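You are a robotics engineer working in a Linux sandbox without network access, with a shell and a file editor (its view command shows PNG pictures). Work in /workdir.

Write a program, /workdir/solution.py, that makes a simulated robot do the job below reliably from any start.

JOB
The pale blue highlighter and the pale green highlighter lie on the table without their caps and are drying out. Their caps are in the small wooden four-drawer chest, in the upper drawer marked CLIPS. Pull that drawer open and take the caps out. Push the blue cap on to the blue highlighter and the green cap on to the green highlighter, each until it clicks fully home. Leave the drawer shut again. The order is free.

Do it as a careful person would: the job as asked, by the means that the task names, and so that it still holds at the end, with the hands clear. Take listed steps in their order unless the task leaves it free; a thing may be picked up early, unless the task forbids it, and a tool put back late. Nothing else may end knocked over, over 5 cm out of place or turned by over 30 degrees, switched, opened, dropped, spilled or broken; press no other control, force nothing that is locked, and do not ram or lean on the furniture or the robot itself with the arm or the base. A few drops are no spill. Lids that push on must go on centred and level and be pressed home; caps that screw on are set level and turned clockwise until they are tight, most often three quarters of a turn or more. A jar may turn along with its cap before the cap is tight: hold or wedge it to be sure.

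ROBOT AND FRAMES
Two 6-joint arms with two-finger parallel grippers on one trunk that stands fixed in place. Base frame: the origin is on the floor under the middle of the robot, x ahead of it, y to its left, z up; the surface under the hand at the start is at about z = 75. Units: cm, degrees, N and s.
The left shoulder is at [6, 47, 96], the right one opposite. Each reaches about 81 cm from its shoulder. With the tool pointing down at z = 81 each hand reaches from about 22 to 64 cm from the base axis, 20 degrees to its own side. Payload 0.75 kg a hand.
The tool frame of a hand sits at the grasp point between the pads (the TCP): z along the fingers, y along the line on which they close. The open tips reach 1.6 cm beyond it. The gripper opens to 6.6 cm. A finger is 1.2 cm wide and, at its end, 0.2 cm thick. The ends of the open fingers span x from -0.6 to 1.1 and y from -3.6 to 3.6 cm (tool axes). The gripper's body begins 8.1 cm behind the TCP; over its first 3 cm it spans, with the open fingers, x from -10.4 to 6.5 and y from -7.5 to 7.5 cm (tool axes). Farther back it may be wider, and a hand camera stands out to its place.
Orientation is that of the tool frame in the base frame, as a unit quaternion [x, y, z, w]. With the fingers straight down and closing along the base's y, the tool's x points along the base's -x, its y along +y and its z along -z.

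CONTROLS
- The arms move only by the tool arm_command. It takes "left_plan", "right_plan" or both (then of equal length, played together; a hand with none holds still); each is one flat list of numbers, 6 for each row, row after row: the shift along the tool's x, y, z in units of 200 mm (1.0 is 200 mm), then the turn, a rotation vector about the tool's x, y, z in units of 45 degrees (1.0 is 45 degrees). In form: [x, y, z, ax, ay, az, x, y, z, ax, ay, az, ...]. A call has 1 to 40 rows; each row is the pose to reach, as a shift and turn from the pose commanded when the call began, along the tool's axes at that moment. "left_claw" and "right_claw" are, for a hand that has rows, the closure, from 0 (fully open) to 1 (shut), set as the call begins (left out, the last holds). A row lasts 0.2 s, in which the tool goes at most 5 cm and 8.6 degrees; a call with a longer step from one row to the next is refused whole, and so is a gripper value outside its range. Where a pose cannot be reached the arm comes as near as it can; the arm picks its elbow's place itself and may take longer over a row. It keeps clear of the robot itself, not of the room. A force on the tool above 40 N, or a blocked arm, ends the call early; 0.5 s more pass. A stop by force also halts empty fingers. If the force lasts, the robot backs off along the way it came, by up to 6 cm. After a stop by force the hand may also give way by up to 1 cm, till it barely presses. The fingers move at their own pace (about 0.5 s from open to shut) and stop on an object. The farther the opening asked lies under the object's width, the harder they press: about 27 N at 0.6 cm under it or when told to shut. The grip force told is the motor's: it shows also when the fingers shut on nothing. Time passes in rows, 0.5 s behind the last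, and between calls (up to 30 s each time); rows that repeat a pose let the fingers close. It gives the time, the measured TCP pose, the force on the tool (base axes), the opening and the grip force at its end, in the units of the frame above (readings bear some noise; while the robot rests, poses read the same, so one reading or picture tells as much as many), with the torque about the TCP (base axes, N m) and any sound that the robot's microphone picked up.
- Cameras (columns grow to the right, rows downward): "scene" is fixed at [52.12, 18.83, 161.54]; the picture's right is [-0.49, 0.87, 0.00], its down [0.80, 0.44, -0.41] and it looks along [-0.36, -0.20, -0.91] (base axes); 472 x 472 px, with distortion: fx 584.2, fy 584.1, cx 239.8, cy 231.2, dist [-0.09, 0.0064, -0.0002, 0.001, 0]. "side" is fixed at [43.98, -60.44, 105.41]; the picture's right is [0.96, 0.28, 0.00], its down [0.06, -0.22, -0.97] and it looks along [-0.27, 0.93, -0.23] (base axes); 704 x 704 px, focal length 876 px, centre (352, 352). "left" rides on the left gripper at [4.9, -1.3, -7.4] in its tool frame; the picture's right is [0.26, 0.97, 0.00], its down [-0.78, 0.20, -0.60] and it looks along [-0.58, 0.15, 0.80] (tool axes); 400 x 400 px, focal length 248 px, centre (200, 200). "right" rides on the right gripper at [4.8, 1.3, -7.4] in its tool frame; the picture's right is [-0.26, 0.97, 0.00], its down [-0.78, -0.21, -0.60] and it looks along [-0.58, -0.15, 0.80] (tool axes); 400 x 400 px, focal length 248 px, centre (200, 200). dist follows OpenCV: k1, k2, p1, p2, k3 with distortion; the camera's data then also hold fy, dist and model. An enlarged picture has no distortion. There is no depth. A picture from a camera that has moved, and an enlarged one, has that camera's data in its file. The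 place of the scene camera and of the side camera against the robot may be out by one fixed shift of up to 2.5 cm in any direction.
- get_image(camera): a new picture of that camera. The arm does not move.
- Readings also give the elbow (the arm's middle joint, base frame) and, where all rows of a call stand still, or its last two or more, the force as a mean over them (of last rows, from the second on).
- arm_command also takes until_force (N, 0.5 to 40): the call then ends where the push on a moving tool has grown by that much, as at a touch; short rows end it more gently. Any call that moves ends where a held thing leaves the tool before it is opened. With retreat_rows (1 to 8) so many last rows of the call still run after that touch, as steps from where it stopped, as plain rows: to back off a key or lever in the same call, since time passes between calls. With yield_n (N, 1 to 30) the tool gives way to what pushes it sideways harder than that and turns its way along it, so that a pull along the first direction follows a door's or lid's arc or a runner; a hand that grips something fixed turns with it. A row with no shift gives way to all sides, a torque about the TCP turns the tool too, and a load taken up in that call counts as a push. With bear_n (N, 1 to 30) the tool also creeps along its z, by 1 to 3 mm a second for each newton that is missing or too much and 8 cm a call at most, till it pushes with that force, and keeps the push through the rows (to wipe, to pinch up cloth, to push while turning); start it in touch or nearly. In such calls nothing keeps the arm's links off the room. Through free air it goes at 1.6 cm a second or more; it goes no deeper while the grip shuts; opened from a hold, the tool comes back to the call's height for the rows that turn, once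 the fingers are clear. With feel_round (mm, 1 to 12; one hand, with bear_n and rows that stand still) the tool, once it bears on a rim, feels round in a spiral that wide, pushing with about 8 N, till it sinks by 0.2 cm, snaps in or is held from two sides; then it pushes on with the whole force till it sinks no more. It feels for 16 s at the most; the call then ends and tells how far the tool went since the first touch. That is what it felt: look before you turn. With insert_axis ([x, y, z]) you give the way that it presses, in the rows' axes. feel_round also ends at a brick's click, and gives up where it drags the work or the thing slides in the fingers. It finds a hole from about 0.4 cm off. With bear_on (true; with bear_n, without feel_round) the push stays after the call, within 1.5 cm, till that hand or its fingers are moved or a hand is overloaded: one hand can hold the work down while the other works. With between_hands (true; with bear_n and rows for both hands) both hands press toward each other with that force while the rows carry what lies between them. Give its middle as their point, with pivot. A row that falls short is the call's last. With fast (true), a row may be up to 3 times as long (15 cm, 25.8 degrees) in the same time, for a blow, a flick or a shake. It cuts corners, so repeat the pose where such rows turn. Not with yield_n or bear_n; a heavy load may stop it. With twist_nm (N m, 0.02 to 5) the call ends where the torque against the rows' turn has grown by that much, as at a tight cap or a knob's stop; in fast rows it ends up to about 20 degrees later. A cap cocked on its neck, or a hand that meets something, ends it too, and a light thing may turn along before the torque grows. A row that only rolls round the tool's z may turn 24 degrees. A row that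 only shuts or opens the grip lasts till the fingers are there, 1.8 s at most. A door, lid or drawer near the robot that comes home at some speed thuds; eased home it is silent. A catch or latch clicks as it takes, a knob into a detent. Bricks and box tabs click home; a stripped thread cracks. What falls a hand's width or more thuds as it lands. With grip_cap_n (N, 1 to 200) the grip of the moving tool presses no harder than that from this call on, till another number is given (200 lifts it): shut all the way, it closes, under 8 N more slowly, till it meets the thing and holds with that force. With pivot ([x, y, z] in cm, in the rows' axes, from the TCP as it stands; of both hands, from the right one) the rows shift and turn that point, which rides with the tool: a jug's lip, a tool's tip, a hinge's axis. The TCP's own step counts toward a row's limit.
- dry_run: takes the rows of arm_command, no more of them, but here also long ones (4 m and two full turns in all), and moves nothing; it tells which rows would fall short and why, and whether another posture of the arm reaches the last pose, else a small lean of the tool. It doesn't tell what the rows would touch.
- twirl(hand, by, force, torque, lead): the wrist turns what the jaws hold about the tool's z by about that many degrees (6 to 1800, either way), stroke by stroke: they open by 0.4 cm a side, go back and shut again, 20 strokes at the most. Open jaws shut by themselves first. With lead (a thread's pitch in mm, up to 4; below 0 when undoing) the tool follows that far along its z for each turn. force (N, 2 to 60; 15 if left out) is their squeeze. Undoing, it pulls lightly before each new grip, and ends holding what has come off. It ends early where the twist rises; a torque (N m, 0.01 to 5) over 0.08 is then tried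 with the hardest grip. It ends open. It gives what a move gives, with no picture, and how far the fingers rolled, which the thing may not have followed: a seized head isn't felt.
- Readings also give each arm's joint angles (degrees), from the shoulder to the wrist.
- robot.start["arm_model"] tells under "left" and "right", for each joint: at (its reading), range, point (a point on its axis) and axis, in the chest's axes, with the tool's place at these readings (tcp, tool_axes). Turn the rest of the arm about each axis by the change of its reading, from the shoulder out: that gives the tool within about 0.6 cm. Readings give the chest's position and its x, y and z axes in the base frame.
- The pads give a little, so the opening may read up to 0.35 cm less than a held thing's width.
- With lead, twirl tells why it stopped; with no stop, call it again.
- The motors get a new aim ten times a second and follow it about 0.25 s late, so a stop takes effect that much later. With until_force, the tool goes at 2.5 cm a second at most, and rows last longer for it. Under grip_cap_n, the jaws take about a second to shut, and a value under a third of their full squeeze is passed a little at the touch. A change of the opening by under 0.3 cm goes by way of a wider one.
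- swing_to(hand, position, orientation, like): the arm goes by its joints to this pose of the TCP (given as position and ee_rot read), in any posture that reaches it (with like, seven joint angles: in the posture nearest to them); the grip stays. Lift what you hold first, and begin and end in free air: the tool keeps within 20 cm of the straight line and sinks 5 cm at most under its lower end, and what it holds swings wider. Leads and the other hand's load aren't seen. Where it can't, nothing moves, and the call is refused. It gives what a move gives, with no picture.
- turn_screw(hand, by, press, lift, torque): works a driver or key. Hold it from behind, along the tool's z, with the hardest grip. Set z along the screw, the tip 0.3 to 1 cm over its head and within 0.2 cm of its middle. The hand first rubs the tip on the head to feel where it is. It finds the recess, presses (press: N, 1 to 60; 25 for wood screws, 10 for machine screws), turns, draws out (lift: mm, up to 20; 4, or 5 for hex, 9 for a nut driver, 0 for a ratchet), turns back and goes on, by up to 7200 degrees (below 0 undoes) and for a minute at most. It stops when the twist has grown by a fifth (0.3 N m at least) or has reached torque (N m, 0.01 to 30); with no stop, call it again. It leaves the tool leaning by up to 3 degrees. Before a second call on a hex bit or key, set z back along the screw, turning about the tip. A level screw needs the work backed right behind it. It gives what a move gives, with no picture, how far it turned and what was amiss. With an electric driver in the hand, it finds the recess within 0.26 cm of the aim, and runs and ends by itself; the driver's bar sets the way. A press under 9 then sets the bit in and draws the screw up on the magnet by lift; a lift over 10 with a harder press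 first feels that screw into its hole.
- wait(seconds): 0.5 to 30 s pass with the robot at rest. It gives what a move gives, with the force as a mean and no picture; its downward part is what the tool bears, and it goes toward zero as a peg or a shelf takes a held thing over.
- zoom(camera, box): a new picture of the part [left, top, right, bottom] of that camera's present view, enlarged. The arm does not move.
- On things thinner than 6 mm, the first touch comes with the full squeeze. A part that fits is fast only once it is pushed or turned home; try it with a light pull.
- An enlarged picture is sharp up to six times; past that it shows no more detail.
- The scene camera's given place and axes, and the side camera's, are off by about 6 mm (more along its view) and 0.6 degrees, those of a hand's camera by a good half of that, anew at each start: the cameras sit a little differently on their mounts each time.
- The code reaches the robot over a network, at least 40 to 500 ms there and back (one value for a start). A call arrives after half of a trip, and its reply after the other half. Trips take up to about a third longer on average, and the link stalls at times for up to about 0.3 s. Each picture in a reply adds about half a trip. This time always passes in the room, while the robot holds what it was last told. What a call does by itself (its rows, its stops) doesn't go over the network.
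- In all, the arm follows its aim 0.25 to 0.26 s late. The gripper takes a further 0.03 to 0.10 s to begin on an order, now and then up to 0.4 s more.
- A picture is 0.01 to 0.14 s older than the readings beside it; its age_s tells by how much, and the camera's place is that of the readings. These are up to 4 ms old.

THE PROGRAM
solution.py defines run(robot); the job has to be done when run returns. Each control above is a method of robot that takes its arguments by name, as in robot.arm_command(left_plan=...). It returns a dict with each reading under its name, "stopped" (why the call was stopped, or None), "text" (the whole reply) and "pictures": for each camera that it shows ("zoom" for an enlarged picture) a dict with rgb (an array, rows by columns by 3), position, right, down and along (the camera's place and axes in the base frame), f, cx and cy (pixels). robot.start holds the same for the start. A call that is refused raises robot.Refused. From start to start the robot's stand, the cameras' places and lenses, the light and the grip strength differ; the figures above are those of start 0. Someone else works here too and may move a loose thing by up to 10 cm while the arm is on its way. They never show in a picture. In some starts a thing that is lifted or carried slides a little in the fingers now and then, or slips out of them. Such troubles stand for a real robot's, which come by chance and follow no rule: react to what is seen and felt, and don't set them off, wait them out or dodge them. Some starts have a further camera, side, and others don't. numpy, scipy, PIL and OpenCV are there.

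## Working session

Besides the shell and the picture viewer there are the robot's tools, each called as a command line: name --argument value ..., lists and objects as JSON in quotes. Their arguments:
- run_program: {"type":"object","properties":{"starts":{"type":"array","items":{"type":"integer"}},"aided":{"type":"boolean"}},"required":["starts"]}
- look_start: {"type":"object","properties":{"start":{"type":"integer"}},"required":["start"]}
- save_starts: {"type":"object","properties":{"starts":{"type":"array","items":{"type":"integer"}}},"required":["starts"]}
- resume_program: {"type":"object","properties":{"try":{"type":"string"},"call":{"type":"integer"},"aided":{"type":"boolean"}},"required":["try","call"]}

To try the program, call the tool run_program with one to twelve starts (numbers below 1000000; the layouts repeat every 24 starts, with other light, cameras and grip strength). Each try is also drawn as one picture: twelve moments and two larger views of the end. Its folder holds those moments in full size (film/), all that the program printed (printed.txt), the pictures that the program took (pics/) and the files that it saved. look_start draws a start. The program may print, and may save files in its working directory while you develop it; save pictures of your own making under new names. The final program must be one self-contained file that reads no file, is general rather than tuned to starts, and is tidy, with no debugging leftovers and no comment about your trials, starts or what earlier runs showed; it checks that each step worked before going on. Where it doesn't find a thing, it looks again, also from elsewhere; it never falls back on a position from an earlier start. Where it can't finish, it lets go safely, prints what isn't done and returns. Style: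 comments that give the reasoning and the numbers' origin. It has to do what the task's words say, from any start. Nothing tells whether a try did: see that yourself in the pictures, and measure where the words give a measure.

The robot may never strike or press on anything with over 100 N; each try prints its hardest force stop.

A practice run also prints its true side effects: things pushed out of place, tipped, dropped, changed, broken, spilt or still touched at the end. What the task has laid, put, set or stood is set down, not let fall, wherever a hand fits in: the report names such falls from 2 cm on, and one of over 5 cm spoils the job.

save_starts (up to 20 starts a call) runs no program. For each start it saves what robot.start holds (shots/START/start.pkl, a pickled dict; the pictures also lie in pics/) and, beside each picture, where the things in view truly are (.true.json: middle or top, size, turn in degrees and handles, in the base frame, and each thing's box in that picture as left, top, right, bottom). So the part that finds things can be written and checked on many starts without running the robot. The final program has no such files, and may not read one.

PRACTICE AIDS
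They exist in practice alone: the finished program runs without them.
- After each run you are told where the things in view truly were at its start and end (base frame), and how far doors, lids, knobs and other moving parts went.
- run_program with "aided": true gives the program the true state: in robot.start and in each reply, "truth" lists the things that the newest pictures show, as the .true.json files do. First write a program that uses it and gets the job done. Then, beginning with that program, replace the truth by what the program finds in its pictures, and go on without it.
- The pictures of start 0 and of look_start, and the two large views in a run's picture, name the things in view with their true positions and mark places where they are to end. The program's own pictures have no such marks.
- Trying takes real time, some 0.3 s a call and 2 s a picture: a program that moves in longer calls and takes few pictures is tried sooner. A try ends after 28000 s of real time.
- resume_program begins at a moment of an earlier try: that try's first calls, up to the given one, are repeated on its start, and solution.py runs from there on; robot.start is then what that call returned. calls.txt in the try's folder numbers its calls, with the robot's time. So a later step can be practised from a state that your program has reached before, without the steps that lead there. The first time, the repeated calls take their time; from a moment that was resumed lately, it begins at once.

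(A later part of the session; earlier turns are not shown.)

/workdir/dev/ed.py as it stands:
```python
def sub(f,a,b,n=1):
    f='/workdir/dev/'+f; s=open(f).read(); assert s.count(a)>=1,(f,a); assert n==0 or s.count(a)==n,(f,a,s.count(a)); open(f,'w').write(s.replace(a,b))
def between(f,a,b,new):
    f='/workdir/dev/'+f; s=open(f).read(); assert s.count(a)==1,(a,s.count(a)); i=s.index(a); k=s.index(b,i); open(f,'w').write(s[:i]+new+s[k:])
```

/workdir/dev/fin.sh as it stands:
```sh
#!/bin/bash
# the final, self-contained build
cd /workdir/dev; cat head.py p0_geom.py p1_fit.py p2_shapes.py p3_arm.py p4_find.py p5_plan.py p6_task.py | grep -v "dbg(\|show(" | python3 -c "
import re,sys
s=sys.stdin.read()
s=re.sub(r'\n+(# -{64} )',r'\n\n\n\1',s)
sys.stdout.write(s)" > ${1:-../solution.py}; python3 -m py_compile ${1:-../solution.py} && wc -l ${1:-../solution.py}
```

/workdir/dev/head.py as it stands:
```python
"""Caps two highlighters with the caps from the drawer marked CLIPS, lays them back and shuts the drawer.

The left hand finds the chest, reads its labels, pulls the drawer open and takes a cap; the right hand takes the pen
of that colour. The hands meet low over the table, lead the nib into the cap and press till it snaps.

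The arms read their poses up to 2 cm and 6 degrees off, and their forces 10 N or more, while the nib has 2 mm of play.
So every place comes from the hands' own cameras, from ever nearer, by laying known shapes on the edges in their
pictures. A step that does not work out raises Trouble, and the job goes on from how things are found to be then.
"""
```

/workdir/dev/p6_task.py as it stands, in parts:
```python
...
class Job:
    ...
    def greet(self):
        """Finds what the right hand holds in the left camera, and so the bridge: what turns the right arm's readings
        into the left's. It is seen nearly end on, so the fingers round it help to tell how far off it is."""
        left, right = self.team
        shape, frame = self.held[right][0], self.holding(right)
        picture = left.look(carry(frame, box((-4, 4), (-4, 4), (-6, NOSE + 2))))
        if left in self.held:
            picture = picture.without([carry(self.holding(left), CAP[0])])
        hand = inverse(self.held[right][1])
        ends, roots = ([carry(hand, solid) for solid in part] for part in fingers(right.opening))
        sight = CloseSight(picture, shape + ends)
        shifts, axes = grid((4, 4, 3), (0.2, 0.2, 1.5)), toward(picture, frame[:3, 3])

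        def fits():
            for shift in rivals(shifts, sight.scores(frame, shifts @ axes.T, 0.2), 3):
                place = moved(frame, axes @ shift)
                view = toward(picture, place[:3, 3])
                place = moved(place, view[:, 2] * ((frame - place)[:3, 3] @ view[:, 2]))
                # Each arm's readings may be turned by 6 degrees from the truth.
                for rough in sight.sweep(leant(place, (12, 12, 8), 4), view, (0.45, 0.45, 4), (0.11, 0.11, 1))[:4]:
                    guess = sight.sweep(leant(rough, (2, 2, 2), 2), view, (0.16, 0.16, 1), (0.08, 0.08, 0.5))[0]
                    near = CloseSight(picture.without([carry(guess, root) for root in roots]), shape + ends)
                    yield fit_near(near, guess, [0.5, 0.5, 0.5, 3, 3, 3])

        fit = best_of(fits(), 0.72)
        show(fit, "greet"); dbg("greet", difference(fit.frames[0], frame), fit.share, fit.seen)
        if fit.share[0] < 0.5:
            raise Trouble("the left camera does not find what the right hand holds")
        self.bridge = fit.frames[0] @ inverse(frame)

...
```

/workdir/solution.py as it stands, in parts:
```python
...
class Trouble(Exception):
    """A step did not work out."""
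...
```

```bash
cd /workdir; sed -n 272,500p dev/p6_task.py
```

```text
        self.others = on_table(arm.look().without(load))
        for pen in self.others: show(pen.fit, "pen"); dbg("table", arm.side, len(pen.shape), pen.shape is CAP, pen.middle, pen.frame[:3, 2], round(pen.share, 2), pen.seen, round(pen.tint, 2))
        pens = [thing for thing in self.others if thing.shape is not CAP and thing.share > 0.9]
        self.pens.update(self.sort(arm, pens))

    def look_at_table(self, place):
        arm = self.looker(place)
        self.put_back(arm)
        if arm is self.left and self.out > 1:
            self.slide_drawer(0)  # it hides that part of the table
        self.survey(arm, place)
        return arm, self.others

    def examine(self, arm, cap):
        """The cap turned as an enlarged picture shows it, or None. Only its facets tell how it is turned and which
        end is which; its place is better known from what it rests on."""
        sight = CloseSight(arm.look(cap.middle + cube(2.3)), CAP)
        if upright(cap.frame):
            flips, spins, yaws = (0,), range(0, 180, 20), (-7, 0, 7)
        else:
            flips, spins, yaws = (0, 180), FACETS, range(-40, 41, 5)
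        view, tried = toward(sight.picture, cap.middle), []
        for flip, spin in product(flips, spins):
            axes = cap.frame[:3, :3] @ turn(X * flip) @ turn(Z * spin)
            guesses = [pose(cap.middle, turn(Z * yaw) @ axes) @ pose(-middle_of(CAP)) for yaw in yaws]
            guess = sight.sweep(guesses, view, (0.35, 0.35, 1.5), (0.07, 0.07, 0.75))[0]
            tried.append(Seen(sight, guess, [1, 1, 1, 1.5, 1.5, 5], 0.15))
        # A fit that has moved far has taken a shadow for part of the cap. In doubt, it lies as is easiest to take.
        best = max(tried, key=lambda found: (found.share - 0.03 * np.linalg.norm(found.middle - cap.middle)
                                             + 0.02 * found.frame[1, 2]))
        show(best.fit, "examine"); dbg("examine", best.middle - cap.middle, best.frame[:3, 2], round(heading((inverse(self.chest) @ best.frame)[:3, 0])), np.array([thing.share for thing in tried]))
        if best.share > (0.55 if cap.high else 0.7):  # the drawer's shade takes some edges away
            return Thing(CAP, moved(best.frame, cap.middle - best.middle), cap.tint)
        return None

    def find(self, shape):
        """The thing of that shape in the present colour, and what else lies near it."""
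        places = [self.on_table(x, y) for x, y in self.VIEWS]
        last = self.strays.get(self.colour) if shape is CAP else None
        if shape is CAPPED:
            last = carry(self.homes[self.colour], Z * -3)
        if last is not None:  # the left hand has the poorer view, and must shut the drawer first
            places.sort(key=lambda place: np.linalg.norm(place - last) + 8 * (self.looker(place) is self.left))
        looks = [partial(self.look_at_table, place) for place in places]
        if shape is CAP:
            for lean in (24, 10):
                looks.insert(0 if last is None else 4, partial(self.look_in_drawer, lean))
        for look in looks:
            arm, things = look()
            # Many a small patch on the table nearly fits a cap, so a poor fit counts only where one is expected.
            fitting = [thing for thing in things if thing.shape is shape
                       and (thing.high or thing.share > (0.85 if shape is CAP else 0.8)
                            or shape is CAP and last is not None and np.linalg.norm(thing.middle - last) < 5)]
            found = self.sort(arm, fitting).get(self.colour)
            others, self.others = ([thing for thing in group if thing is not found] for group in (things, self.others))
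            if found and shape is CAP:
                if not found.high:
                    self.strays[self.colour] = found.middle
                found = self.examine(arm, found)
            if found:
                return found, others
        raise Trouble(f"the {self.colour} {'cap' if shape is CAP else 'highlighter'} was not found")

    # ------------------------------------------------------------ taking up and setting down

    def good_grips(self, arm, thing, others, for_joining):
        """The grips that leave room on the way down, best first: each the hand's pose in the thing's frame, and the
        opening."""
        obstacles = self.obstacles() + [other.bounds for other in others]
        obstacles.append(table(thing.corners[:, 2].min() - 0.65))  # the soft arm may brush what the thing rests on
        chest, options = furniture(self.chest, self.column, self.out), []
        least = 0.05 if upright(thing.frame) or self.setbacks > 1 else 0.25  # what lies can be drawn to a better place
        for tool, width, worth in grips(thing, for_joining):
            worth -= 0.15 * sum(np.abs(difference(tool, old) / (1, 1, 1, 3, 3, 3)).max() < 1.5 for old in self.failed)
            for opening in width + np.array([1.9, 1.4, 0.9]):
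                points = hand_points(opening)
                free = room([moved(tool, way_up(tool) * up) for up in (0, 1.5, 3, 6)], points, obstacles)
                if free > least:
                    aloof = min(room([tool], points, [STAND]), 1.5)  # seen from afar, the thing may be misread by that
                    score = worth + min(free, 0.5) + 0.5 * aloof + 0.12 * (opening - width)
                    options.append((score, tool, width, opening))
                if not -0.5 < free < 0.5:  # enough; or more lacks than the narrowest opening would gain
                    break
        for _, tool, width, opening in sorted(options, key=lambda option: -option[0]):
            closing = np.vstack([hand_points(gap) for gap in np.arange(width, opening, 0.4)])  # no wall may be caught
            # The chest's place comes from the left arm, and the two arms' readings differ by up to 3 cm.
            clear = arm is self.left or room([tool], spread_over([BODY]), chest) > 3
            if (clear and room([tool], closing, obstacles) > 0 and arm.reaches(tool, 0.2)
                    and arm.reaches(moved(tool, way_up(tool) * 9))):
                yield inverse(thing.frame) @ tool, opening

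    def taking(self, thing, others):
        """The hand and the grip with which the thing can be taken for the joining; or None. The left hand needs a
        cap by its closed end, so one that lies is taken by the right hand and passed over."""
        arm = self.left if upright(thing.frame) else self.right
        return next(((arm, grip) for grip in self.good_grips(arm, thing, others, True)), None)

    def fetch(self, shape):
        """Takes up a pen or a cap in the grip that the joining needs."""
        for _ in range(6):
            thing, others = self.find(shape)
            if shape is PEN:
                self.firsts.setdefault(self.colour, thing)
            taking = self.taking(thing, others)
            if taking:
                break
            self.rearrange(thing, others)
        else:
            raise Trouble("it cannot be taken in the right grip")
        arm, grip = taking
        self.pick(arm, thing, others, *grip)
        if shape is PEN:
            self.homes.setdefault(self.colour, self.home_for(thing, self.origins[arm]))
        self.see_held(arm, not upright(thing.frame))
        if (self.held[arm][1][0, 2] > 0) != (arm is self.right):
            raise Trouble("it was taken up the wrong way round")
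        self.ready.add(arm)

    def home_for(self, pen, origin):
        """The place for a pen that was seen so from afar and taken up at the origin: where it was first found, if that
        is still free. Its cap is to end where its nib did."""
        first = self.firsts[self.colour]
        # Someone may have moved it by 10 cm; a first find that differs by much more was something else.
        same = np.linalg.norm(first.middle - pen.middle) < 15 and first.frame[:3, 2] @ pen.frame[:3, 2] > 0
        if same and self.is_free(first):  # from afar, both places were misread alike
            origin = laid_like(pen.frame, origin) @ inverse(pen.frame) @ first.frame
        dbg("home", same, first.middle - pen.middle, origin[:3, 3], origin[:3, 2])
        return origin @ pose(Z * (NOSE - CAP_LENGTH))

    def apart(self, pens, thing):
        """Of entries for the pens by colour, those that are not for the thing itself."""
        return [entry for colour, entry in pens.items() if colour != self.colour or thing.shape is CAP]

    def neighbours(self, thing):
        """What lies on the table besides that thing: what the last look showed, and pens that it may have missed."""
        return self.others + self.apart(self.pens, thing)

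    def is_free(self, place):
        """Whether a thing put there is clear of the others, which were seen from afar and may be misread by 3 cm."""
        return room([place.frame], spread_over(place.shape), [other.bounds for other in self.neighbours(place)]) > 3

    def free_places(self, thing, near):
        """Free places on the table for the thing, which is turned about the vertical only; first those near a point."""
        obstacles = self.obstacles() + [Thing(CAPPED, home).bounds for home in self.apart(self.homes, thing)]
        height = thing.middle[2] - thing.corners[:, 2].min()
        # The table is bare to the right of the chest and before it, where its edge is 16 cm away.
        spots = box((-11, -8.5, -5, -2.5, 0, 3, 6, 9), range(-42, 22, 3), range(0, 360, 30))
        spots = spots[(spots[:, 0] < -6) | (spots[:, 1] < -14)]
        turned = [0 if upright(thing.frame) else angle(turn(Z * yaw) @ thing.frame[:3, 2], Y) for yaw in spots[:, 2]]
        far = np.linalg.norm(spots[:, :2] - carry(inverse(self.chest), near)[:2], axis=1)
        for x, y, yaw in spots[np.argsort(0.3 * far + 0.03 * np.array(turned) + 0.2 * np.abs(spots[:, 0]))]:
            frame = pose(self.on_table(x, y, height), turn(Z * yaw)) @ pose(-thing.middle) @ thing.frame
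            place = Thing(thing.shape, frame)
            if self.is_free(place) and room([frame], spread_over(thing.shape), obstacles) > 2.5:
                yield place

    def gets_to(self, arm, tool):
        """Whether the hand can set something down at that pose. The stand's box has a margin of its own."""
        points, chest = hand_points(4), furniture(self.chest, self.column, self.out)
        return room([tool], points, chest) > 1 and room([tool], points, [STAND]) > 0.3 and arm.reaches(tool, 0.2)

    def rearrange(self, thing, others):
        """Moves a thing that has come to lie awkwardly to where it can be taken for the joining, with whichever hand
        can do so. If there is no such place within reach, it goes to any other, which may allow a better grip."""
        holds = [(arm, grip) for arm in ((self.left, self.right) if thing.high else (self.right, self.left))
                 for grip in islice(self.good_grips(arm, thing, others, False), 20)]
        places = list(self.free_places(thing, SHARED if thing.shape is CAP else thing.middle))

        def first_move(places):
            return next(((arm, grip, place) for place in places for arm, grip in holds
                         if self.gets_to(arm, place.frame @ grip[0])), None)

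        good = (place for place in places[:300] if self.taking(place, self.neighbours(thing)))
        move = holds and first_move(islice(good, 30))
        dbg("rearrange", len(holds), bool(move))
        if not move and self.out > 1 and not thing.high:
            self.slide_drawer(0)  # it may be the drawer that is in the way
            return
        move = move or first_move(self.chance.permutation(places)[:200])
        if move:
            arm, grip, place = move
            dbg("station", arm.side, carry(inverse(self.chest), place.middle), place.frame[:3, 2])
            self.pick(arm, thing, others, *grip)
            self.put_down(arm, place.frame @ grip[0] @ self.held[arm][1])
        else:
            self.draw_out(thing, others)

    def track(self, arm, thing, slack, hidden):
        """The thing found anew within slack of where it was."""
        picture = arm.look(thing.corners[:, None] + cube(slack + 0.5)).without(hidden)
        sight = CloseSight(picture, CAP) if thing.shape is CAP else Sight(picture, thing.shape, brightness, 0.02)
        guess = sight.sweep(swung(thing, (-4, 0, 4)), toward(picture, thing.middle), [slack] * 3, (0.08, 0.08, 0.3))[0]
        thing = Seen(sight, guess, [1, 1, 1, 2, 2, 4] if thing.shape is CAP else [1, 1, 1, 3, 3, 0.1], 0.3)
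        show(thing.fit, "track"); dbg("track", thing.middle, round(thing.share, 2), thing.seen, round(thing.tint, 2))
        if thing.share < (0.55 if thing.shape is CAP else 0.8):
            raise Trouble("it is no longer where it was seen")
        return thing

    def misreading(self, arm, thing):
        """How far a thing on the table lies from where the arm read it from farther off (6 degrees make 4 cm there),
        and how it is rolled."""
        sight = Sight(arm.look(), thing.shape, brightness, 0.02)
        shifts, axes = grid((6, 6, 0), (0.25, 0.25, 1)), toward(sight.picture, thing.middle)
        shifts = list(rivals(shifts, sight.scores(thing.frame, shifts @ axes.T, 0.5), 8))
        for roll in pose(), pose(axes=turn(Z * 90)):
            tried = []
            for shift in shifts:
                near = Thing(thing.shape, moved(thing.frame, axes @ shift) @ roll)
                view = toward(sight.picture, near.middle)
                guess = sight.sweep(swung(near, range(-9, 10, 3)), view, (1.2, 1.2, 2), (0.12, 0.12, 0.5))[0]
                found = Seen(sight, guess, [1, 1, 1, 5, 3, 3], 0.4)
                if found.share > 0.75 and abs(found.tint - thing.tint) < 0.15:  # the two colours' tints are 0.25 apart
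                    shift = found.middle - thing.middle
                    tried.append((found.seen * (found.share - 0.6) - abs(shift[2]), shift))
            dbg("realign", [(round(score, 1), shift, round(heading(roll[:3, 0]))) for score, shift in sorted(tried, key=lambda entry: -entry[0])[:1]], len(tried))
            if not tried:
                raise Trouble("it no longer lies as it was seen")
            shift = max(tried, key=lambda entry: entry[0])[1]
            # A pen that has fallen on its narrow side looks a fifth narrower, and so over 2 cm lower than the table.
            if thing.shape is CAP or shift[2] > -1.5:
                break
        return shift, roll

    def home_in(self, arm, thing, hidden, grip, opening, way, slack):
        """Brings the hand from that way to its grip on the thing, and returns the thing as last seen. Only its place
        follows what is seen: turned, it would lose the room that was planned for it; the pads square the thing."""
        first, point, axes = thing, carry(grip, TIP), (thing.frame @ grip)[:3, :3]

        def look(thing, slack):
```

```bash
cd /workdir; sed -n 500,700p dev/p6_task.py
```

```text
        def look(thing, slack):
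            thing = self.track(arm, thing, slack, [solid + thing.middle - first.middle for solid in hidden])
            # On a slanting facet a pen looks lower than it is; on this short way the arm errs by 0.6 cm at most.
            sunk = 0 if thing.shape is CAP else max(first.middle[2] - 0.6 - thing.middle[2], 0)
            return Thing(thing.shape, moved(thing.frame, Z * sunk))

        try:
            before = thing = look(thing, slack)
            # With its axes 6 degrees off, the hand strays by 1 mm for each cm. A share of what it strayed on one stage
            # is allowed for on the next. It lines up at 2.5 cm, where the tips are about to pass a standing cap's top.
            for distance, tries, share in ((5, 1, 0), (2.5, 3, 0.5), (0, 3, 0.8)):
                stray, before = share * (thing.middle - before.middle), thing
                for _ in range(tries):
                    tips = carry(thing.frame, point) + way * distance + stray
                    stopped = arm.move(tips_at(tips, axes), 1.0, opening)["stopped"]
                    self.check_hands()
                    if stopped or (carry(arm.tool, TIP) - tips) @ way > 0.8:
                        raise Trouble("something is in the fingers' way")
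                    thing, stray = look(thing, 1.2 if distance > 3 else 0.6), 0
                    miss = carry(thing.frame, point) - carry(arm.tool, TIP)
                    dbg("   miss", miss, distance, miss + way * distance)
                    if np.linalg.norm(np.cross(miss, way) if distance else miss) < 0.22:
                        break
        except Trouble:
            arm.move(moved(arm.tool, way * 8))
            raise
        return thing

    def take_hold(self, arm, thing, opening, way):
        arm.grip(0)
        dbg("shut", arm.opening)
        if not 0.9 < arm.opening < (WIDE if opening < CAP_LENGTH else CAP_LENGTH) + 0.02:
            arm.grip(opening)
            arm.move(moved(arm.tool, way * 8))
            raise Trouble("the fingers missed it")
        self.held[arm] = thing.shape, squared(inverse(arm.tool) @ thing.frame)

    def come_down(self, arm, thing, others, grip, opening):
        """Brings the empty hand to its grip on a thing that lies or stands, and returns the thing as last seen."""
        self.put_back(arm)
        self.ready.discard(arm)
        self.failed.append(thing.frame @ grip)  # till it has worked
        if not thing.high or arm is self.right:
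            self.park(self.other(arm), thing.frame @ grip)
        way = way_up(thing.frame @ grip)
        dbg("grip", arm.side, (thing.frame @ grip)[:3, 0], (thing.frame @ grip)[:3, 2], opening)
        self.travel(arm, moved(thing.frame @ grip, way * 9), max(opening, 4.5))
        if not thing.high:
            shift, roll = self.misreading(arm, thing)
            thing, grip = Thing(thing.shape, moved(thing.frame, shift) @ roll), inverse(roll) @ grip
            others = [Thing(other.shape, moved(other.frame, shift)) for other in others]
        hidden = [carry(other.frame, other.shape[0]) for other in others]
        return self.home_in(arm, thing, hidden, grip, opening, way, 2 if thing.high else 1.2)

    def pick(self, arm, thing, others, grip, opening):
        way = way_up(thing.frame @ grip)
        self.take_hold(arm, self.come_down(arm, thing, others, grip, opening), opening, way)
        self.origins[arm], self.failed = self.holding(arm), []
        if thing.shape is not CAP:
            self.pens.pop(self.colour, None)
        arm.move(moved(arm.tool, way * 7 if thing.high else Z * 3), 1.0)
        self.check_hands()

    def draw_out(self, thing, others):
        """Draws a thing out of a corner under the tips of the shut fingers, which need no room beside it."""
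        arm, obstacles = self.looker(thing.middle), self.obstacles() + [other.bounds for other in others]
        shift = max((turn(Z * yaw) @ X * far for yaw, far in product(range(0, 360, 15), (1.5, 3))),
                    key=lambda shift: room([pose(thing.middle + Z * 4)], [shift], obstacles) + 0.1 * self.whim())
        axis = thing.frame[:3, 2] * (1, 1, 0)
        along = axis * (axis @ unit(shift))
        top = thing.middle + Z * (CAP_LENGTH if upright(thing.frame) else THIN) / 2
        options = []
        # Lengthwise it slides, and is taken by the nearer end; crosswise it rolls on ahead, so the tips start behind.
        for (tool, _, worth), behind in product(grips(thing, False), (0, 0.25, 0.5)):
            tool = tips_at(top + along - behind * (unit(shift) - along), tool[:3, :3])
            free = room([tool, moved(tool, shift), moved(tool, way_up(tool) * 3)], hand_points(0), obstacles)
            if free > 0:
                options.append((min(free, 0.4) + 0.2 * worth + 0.4 * behind, tool))
        for _, tool in sorted(options, key=lambda option: -option[0]):
            way = way_up(tool)
            if arm.reaches(tool, 0.2) and arm.reaches(moved(tool, way * 11)):
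                dbg("draw", shift, carry(tool, TIP) - top, tool[:3, 2], tool[:3, 0])
                above = moved(tool, way * 2.5)  # lower down, the shut fingers hide the thing
                self.come_down(arm, thing, others, inverse(thing.frame) @ above, 0)
                arm.move(moved(arm.tool, -way * 2.5), 0.5)
                arm.play([arm.aim] * 5 + line(arm.aim, moved(arm.aim, shift), 0.2, 1), bear_n=2)
                dbg("drawn", carry(arm.tool, TIP) - top)
                arm.push(way * 6)
                arm.relax()
                return
        raise Trouble("there is no room for the fingers")

    def put_down(self, arm, place):
        """Lowers what the hand holds at the place, given as the thing's own frame, till it rests, and lets go."""
        self.park(self.other(arm), self.bringing(arm, place))
        self.travel(arm, moved(self.bringing(arm, place), Z * 3.5))
        self.see_held(arm)
        arm.move(moved(self.bringing(arm, place), Z * 2), 0.8)
        top = arm.tool[2, 3]
        for depth in np.arange(0.6, 5, 0.6):  # the arm gives 1 cm to 5 N, so the touch shows as a lag, and is light
            before = arm.tool[2, 3]
            arm.push(-Z * 0.6, 0.3)
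            self.check_hands()
            if depth > 1.5 and top - arm.tool[2, 3] < depth - 0.5 and before - arm.tool[2, 3] < 0.35:
                break
        dbg("put", depth, difference(self.holding(arm), place))
        arm.push(Z * 0.5)
        shape, _ = self.held.pop(arm)
        if shape is CAP:
            self.strays[self.colour] = place[:3, 3]
        else:
            self.pens[self.colour] = Thing(shape, place)
        arm.grip(arm.opening + 1.5)
        arm.move(moved(arm.tool, Z * 9))

    def put_back(self, arm):
        """Frees the hand: a pen goes where it lay, unless a cap has fallen there; a cap goes to a free place."""
        if arm in self.held:
            shape = self.held[arm][0]
            place = Thing(shape, self.origins[arm])
            if shape is PEN and self.colour in self.strays:
                self.survey(arm, place.middle - Y * 12)  # so that the place shows beyond the nib
            if shape is CAP or not self.is_free(place):
                places = self.free_places(place, place.middle)
                place = next((free for free in places if self.gets_to(arm, self.bringing(arm, free.frame))), place)
            self.put_down(arm, place.frame)

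    def see_held(self, arm, fresh=False):
        """Finds how the thing sits in the fingers now, and tells by how many degrees it has pivoted between them."""
        shape, frame = self.held[arm]
        picture = arm.look(carry(self.holding(arm), box((-2, 2), (-1.5, 1.5), (-4, CAP_LENGTH + 1))))
        self.check_hands()
        sight, starts = CloseSight(picture, shape), [frame]
        if fresh:  # on which facet it lay, and which end of a cap is which, show better from here than from afar
            starts += [squared(frame @ pose(axes=turn(Z * roll))) for roll in (45, 90, 135)]
            starts += [start @ end_for_end(CAP) for start in starts if shape is CAP]
        guesses = [(0, frame, self.holding(arm))]  # each with how much better than the first it must fit
        for start in starts:
            pivoted = [arm.tool @ pose(TIP, turn(Y * pitch)) @ pose(-TIP) @ start for pitch in range(-42, 43, 3)]
            guess = sight.sweep(pivoted, arm.tool[:3, :3], (1.3, 0.08, 1.3), (0.08, 0.08, 0.08))[0]
            guesses.append((0.03 if start is frame else 0.06, start, guess))
        fits = [(doubt, start, fit_near(sight, guess, [0.3, 0.1, 0.3, 2, 5, 2])) for doubt, start, guess in guesses]
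        _, start, fit = max(fits, key=lambda entry: entry[2].overall - entry[0])
        show(fit, "held"); dbg("held", arm.side, difference(inverse(arm.tool) @ fit.frames[0], frame), np.array([entry[2].overall for entry in fits]), fit.seen)
        if fit.overall > 0.6:
            self.held[arm] = shape, inverse(arm.tool) @ fit.frames[0]
            self.origins[arm] = self.origins[arm] @ inverse(frame) @ start
        return angle(self.held[arm][1][:3, 2], frame[:3, 2])

    # ------------------------------------------------------------ bringing the hands together

    def plan_meeting(self, cap):
        """The frame for what the right hand holds, and the turn about it of a cap that sits so in the left hand.

        Both cameras are to look down on the joint, so that it shows lit and against the bare table; and it is to be
        as low, and as far from the table's edge, as room and reach allow.
        """
        pen = self.held[self.right][1]
        obstacles, points = self.obstacles() + [table(TABLE)], hand_points(WIDE)
        spins = [180 - heading(carry(inverse(frame), arm.mount[:3, 3] * (1, 0, 1)))
                 for arm, frame in ((self.right, pen), (self.left, cap))]
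        half_turns = round((spins[1] - spins[0]) / 180)  # the cap fits both ways round
        spin, twist = (sum(spins) - 180 * half_turns) / 2, turn(Z * 180 * half_turns)
        options = []
        for x, y, height in product((-1, -4, -7, -10), (-22, -25, -28, -31), (11, 13, 15, 17, 20, 23)):
            place = self.on_table(x, y, height)
            for yaw, rise in product((-20, -10, 0, 10), (5, 15, 25, 35)):
                frame = pose(place, turn(Z * (90 + yaw)) @ turn(Y * (90 - rise)) @ turn(Z * spin))
                tools = [frame @ inverse(pen)] + [frame @ pose(Z * gap, twist) @ inverse(cap) for gap in (2, 6)]
                views = [place - carry(tool, arm.mount[:3, 3]) for arm, tool in zip((self.right, self.left), tools)]
                behind = [place + view * height / max(-view[2], 1) for view in views]
                apart = min(4, room([pose()], behind, [other.bounds for other in self.others]))
                cost = height - apart + 0.6 * abs(x + 2) + 0.05 * (abs(yaw) + abs(rise - 20)) + 2 * self.whim()
                options.append((cost, frame, tools))
        for _, frame, (right, near, far) in sorted(options, key=lambda option: option[0]):
            if (room([right, near, far], points, obstacles) > 2.5 and room([near, far], points, hand_boxes(right)) > 0
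                    and self.right.reaches(right, 0.5) and self.left.reaches(near, 1) and self.left.reaches(far, 0.5)):
                dbg("meet", carry(inverse(self.chest), frame[:3, 3]), frame[:3, 2])
                return frame, twist
        self.ready.clear()  # so that all is taken anew
        raise Trouble("the hands cannot be brought together")

    def meet(self):
        """Brings the left hand to 7 cm before what the right hand holds: with its cap, or open to take one."""
        left, right = self.team
        for _ in range(3):  # what slides on the way spoils the plan
            cap, opening = (self.held[left][1], None) if left in self.held else (inverse(END_GRIP), END_OPENING)
            frame, self.twist = self.plan_meeting(cap)
            if room([left.tool], hand_points(left.opening), hand_boxes(self.bringing(right, frame))) < 3:
                self.park(left)
            self.travel(right, self.bringing(right, frame))
            self.travel(left, moved(self.holding(right) @ pose(Z * 7, self.twist), Z * 4) @ inverse(cap), opening)
            if max(self.see_held(arm) for arm in self.team if arm in self.held) < 6:
                break
        self.greet()

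    def fingers_of(self, arm, bridge):
        return [carry(bridge @ arm.tool, solid) for part in fingers(arm.opening) for solid in part]

    def greet(self):
        """Finds what the right hand holds in the left camera, and so the bridge: what turns the right arm's readings
```

```bash
cd /workdir; cat dev/t102.py | head -60; echo ------; cat dev/t101.py | head -60; echo -----; cat dev/rp.py | head -80; grep -n "def best_of" -A14 dev/p1_fit.py; grep -n "def rivals" -A12 dev/p*.py
```

```text
# are all joining grips reachable at the pens' first places?
import pickle,glob,numpy as np,importlib.util,subprocess
subprocess.run(['/workdir/dev/fin.sh','/tmp/cand.py'])
sp=importlib.util.spec_from_file_location('S','/tmp/cand.py'); S=importlib.util.module_from_spec(sp); sp.loader.exec_module(S)
class R: start=pickle.load(open(sorted(glob.glob('/workdir/shots/*/start.pkl'))[0],'rb'))
j=S.Job(R())
for x,y in ((28,-9.4),(33,-4.3),(33,-14.4),(43,-4.3),(43,-14.4),(48,-9.3),(38,-9.4)):
    for dx,dy in ((0,0),(2,3),(-2,3)):
        fr=S.pose((x+dx,y+2+dy,75.6),S.turn(S.Z*90)@S.turn(S.Y*90))
        out=''
        for tool,w,worth in S.grips(S.Thing(S.PEN,fr),True):
            out+='X.'[int(j.right.reaches(tool) and j.right.reaches(S.moved(tool,S.Z*3.5)))]
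        print(x+dx,y+dy,out)
------
from off import *
import glob,os,re
for d in sorted(glob.glob('/workdir/runs/0[2-4]*_start*')):
    if not os.path.exists(d+'/dbg.txt') or not os.path.exists(d+'/log.pkl'): continue
    txt=open(d+'/dbg.txt').read()
    m=re.search(r'\[(\d+) t=\d+\] TROUBLE it (is )?no longer',txt)
    if not m: continue
    n=int(m.group(1))
    try: st,log=loadlog(os.path.basename(d))
    except Exception as e: print(d,e); continue
    seq=[]
    for i,(k,a,r) in enumerate(log[:n+12]):
        if i<n-25: continue
        T=r.get('truth') or []
        ps=[(tuple(np.round(t['centre'],1)),t['yaw']) for t in T if t['name']=='highlighter' ] if T and 'name' in T[0] else None
        if ps is None and T: print(T[0]); raise SystemExit
        if ps: seq.append((i+1,r.get('time'),sorted(ps)))
    print(os.path.basename(d),n)
    last=None
    for i,t,ps in seq:
        s=str([(list(map(float,p)),y) for p,y in ps])
        if s!=last: print('    ',i,s)
        last=s
-----
"""replays a hooks log: pictures are served in order, arm readings follow"""
from off import *
import os,shutil
def setup(G,run,*extra):
    parts(G,'p0_geom','p1_fit','p2_shapes','p3_arm','p4_find','p5_plan','p6_task',*extra); G.setdefault('run',None); parts(G,'hooks')
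    st,log=loadlog(run); st=st if 'left' in st.get('pictures',{}) else loadlog('039_'+run.split('_')[1])[0]; os.makedirs('/tmp/rp',exist_ok=True); os.chdir('/tmp/rp'); shutil.rmtree('dbg',ignore_errors=True)
    class Rb:
        start=st; n=0
        def seek(s,n):
            for k,a,r in log[:n-1]:
                if 'left_position' in r:
                    for arm in j.team: arm.note(r)
            s.n=n-1
            f=f'/workdir/runs/{run}/state.pkl'
            if os.path.exists(f):
                S=pickle.load(open(f,'rb')); t=S[min(k for k in S if k>=n)]
                for a,m in zip(j.team,t['mounts']): a.mount=m
                j.held={a:([G['PEN'],G['CAP'],G['CAPPED']][t['held'][a.side][0]],t['held'][a.side][1]) for a in j.team if a.side in t['held']}
                j.bridge,j.twist,j.chest,j.out=t['bridge'],t['twist'],t['chest'],t['out']
        def _pic(s,camera,**kw):
            while not(log[s.n][0] in('zoom','get_image') and log[s.n][1]['camera']==camera): s.n+=1
            r=log[s.n][2]; s.n+=1
            if r.get('truth'): G['TRUTH']['now']=r['truth']
            d=list(r['pictures'].values())[0]; return {'pictures':{'zoom':d,camera:d}}
        zoom=get_image=_pic
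        def wait(s,**k): return {}
    rb=Rb(); j=G['Job'](rb); G['dbg']=lambda *a: print(rb.n,' '.join(' '.join(map(str,a)).split()))
    return j,rb,log
213:def best_of(fits, enough):
214-    """The fit with the most points for it over those against it; or the first that is good enough and well in view."""
215-    tried = []
216-    for fit in fits:
217-        tried.append(fit)
218-        if fit.overall > enough and fit.seen.sum() > 0.7 * tried[0].seen.sum():
219-            return fit
220-    return max(tried, key=lambda fit: fit.seen.sum() * (fit.overall - 0.4))
221-
222-
223-class Fit:
224-    """Finds the numbers x that lay shapes on their edges.
225-
226-    place(x) gives one frame for each sight; spread is how far each number is expected to lie from 0. For each
227-    sight .seen counts its outline points in view and .share tells which part of them has an edge within 1.5 px.
dev/p1_fit.py:205:def rivals(shifts, scores, count):
dev/p1_fit.py-206-    """The best-scoring shifts that lie over 0.8 cm apart in their first two numbers, that is, across the view."""
dev/p1_fit.py-207-    for _ in range(count):
dev/p1_fit.py-208-        best = shifts[scores.argmax()]
dev/p1_fit.py-209-        yield best
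dev/p1_fit.py-210-        scores = np.where(np.linalg.norm((shifts - best)[:, :2], axis=1) < 0.8, -np.inf, scores)
dev/p1_fit.py-211-
dev/p1_fit.py-212-
dev/p1_fit.py-213-def best_of(fits, enough):
dev/p1_fit.py-214-    """The fit with the most points for it over those against it; or the first that is good enough and well in view."""
dev/p1_fit.py-215-    tried = []
dev/p1_fit.py-216-    for fit in fits:
dev/p1_fit.py-217-        tried.append(fit)
```

```bash
cd /workdir/dev; python3 - <<'E'
from ed import *
sub('p6_task.py','''        if fit.share[0] < 0.5:
            raise Trouble("the left camera does not find''','''        far = np.linalg.norm((fit.frames[0] - frame)[:3, 3]) > 4.5
        if fit.share[0] < (0.66 if far else 0.5):  # far off, a shadow or a pen on the table may nearly pass for it
            raise Trouble("the left camera does not find''')
E
mkdir -p bak12; cp head.py p[0-6]_*.py bak12/; ./fin.sh; cd ..; python3 dev/lint.py solution.py; awk 'length>120' solution.py | wc -l; grep -n -i "start [0-9]\|trial\|run 0\|earlier run\|dbg\|truth\|open(" solution.py; cp solution.py dev/cand_051.py; diff dev/cand_045.py solution.py
```

```text
2007 ../solution.py
UNDEFINED  y
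UNDEFINED  z
UNDEFINED  side
UNDEFINED  yaw
unused def run
unused global run
0
449:    from the truth; so whatever it must meet exactly is found with its own camera from close by."""
1747:                # Each arm's readings may be turned by 6 degrees from the truth.
1082c1082,1083
<         self.homes = {}  # for each colour: where the pen is to lie in the end, with its cap ending where its nib did
---
>         self.firsts = {}  # for each colour: the pen as it was first found
>         self.homes = {}  # for each colour: where the pen is to lie in the end
1414a1416,1417
>             if shape is PEN:
>                 self.firsts.setdefault(self.colour, thing)
1424c1427
<             self.homes.setdefault(self.colour, self.origins[arm] @ pose(Z * (NOSE - CAP_LENGTH)))
---
>             self.homes.setdefault(self.colour, self.home_for(thing, self.origins[arm]))
1429a1433,1442
>     def home_for(self, pen, origin):
>         """The place for a pen that was seen so from afar and taken up at the origin: where it was first found, if that
>         is still free. Its cap is to end where its nib did."""
>         first = self.firsts[self.colour]
>         # Someone may have moved it by 10 cm; a first find that differs by much more was something else.
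>         same = np.linalg.norm(first.middle - pen.middle) < 15 and first.frame[:3, 2] @ pen.frame[:3, 2] > 0
>         if same and self.is_free(first):  # from afar, both places were misread alike
>             origin = laid_like(pen.frame, origin) @ inverse(pen.frame) @ first.frame
>         return origin @ pose(Z * (NOSE - CAP_LENGTH))
> 
1741c1754,1755
<         if fit.share[0] < 0.5:
---
>         far = np.linalg.norm((fit.frames[0] - frame)[:3, 3]) > 4.5
>         if fit.share[0] < (0.66 if far else 0.5):  # far off, a shadow or a pen on the table may nearly pass for it
1911c1925
<         """Lays the capped pen where it was found, and makes sure that it lies there with its cap on."""
---
>         """Lays the capped pen at its place, and makes sure that it lies there with its cap on."""
1913,1914c1927,1929
<         for _ in range(2):
<             laid = right in self.held
---
>         for last in False, True:
>             place = laid_like(self.origins[right], home)
>             laid = right in self.held and right.reaches(self.bringing(right, place))
1916d1930
<                 place = laid_like(self.origins[right], home)
1919a1934
>             self.put_back(right)  # to be taken anew, if this grip does not get there
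1928c1943,1944
<             if laid or np.linalg.norm((pen.frame - home)[:2, 3]) < 2 and angle(pen.frame[:3, 2], home[:3, 2]) < 15:
---
>             there = np.linalg.norm((pen.frame - home)[:2, 3]) < 2 and angle(pen.frame[:3, 2], home[:3, 2]) < 15
>             if laid or there or last:
```

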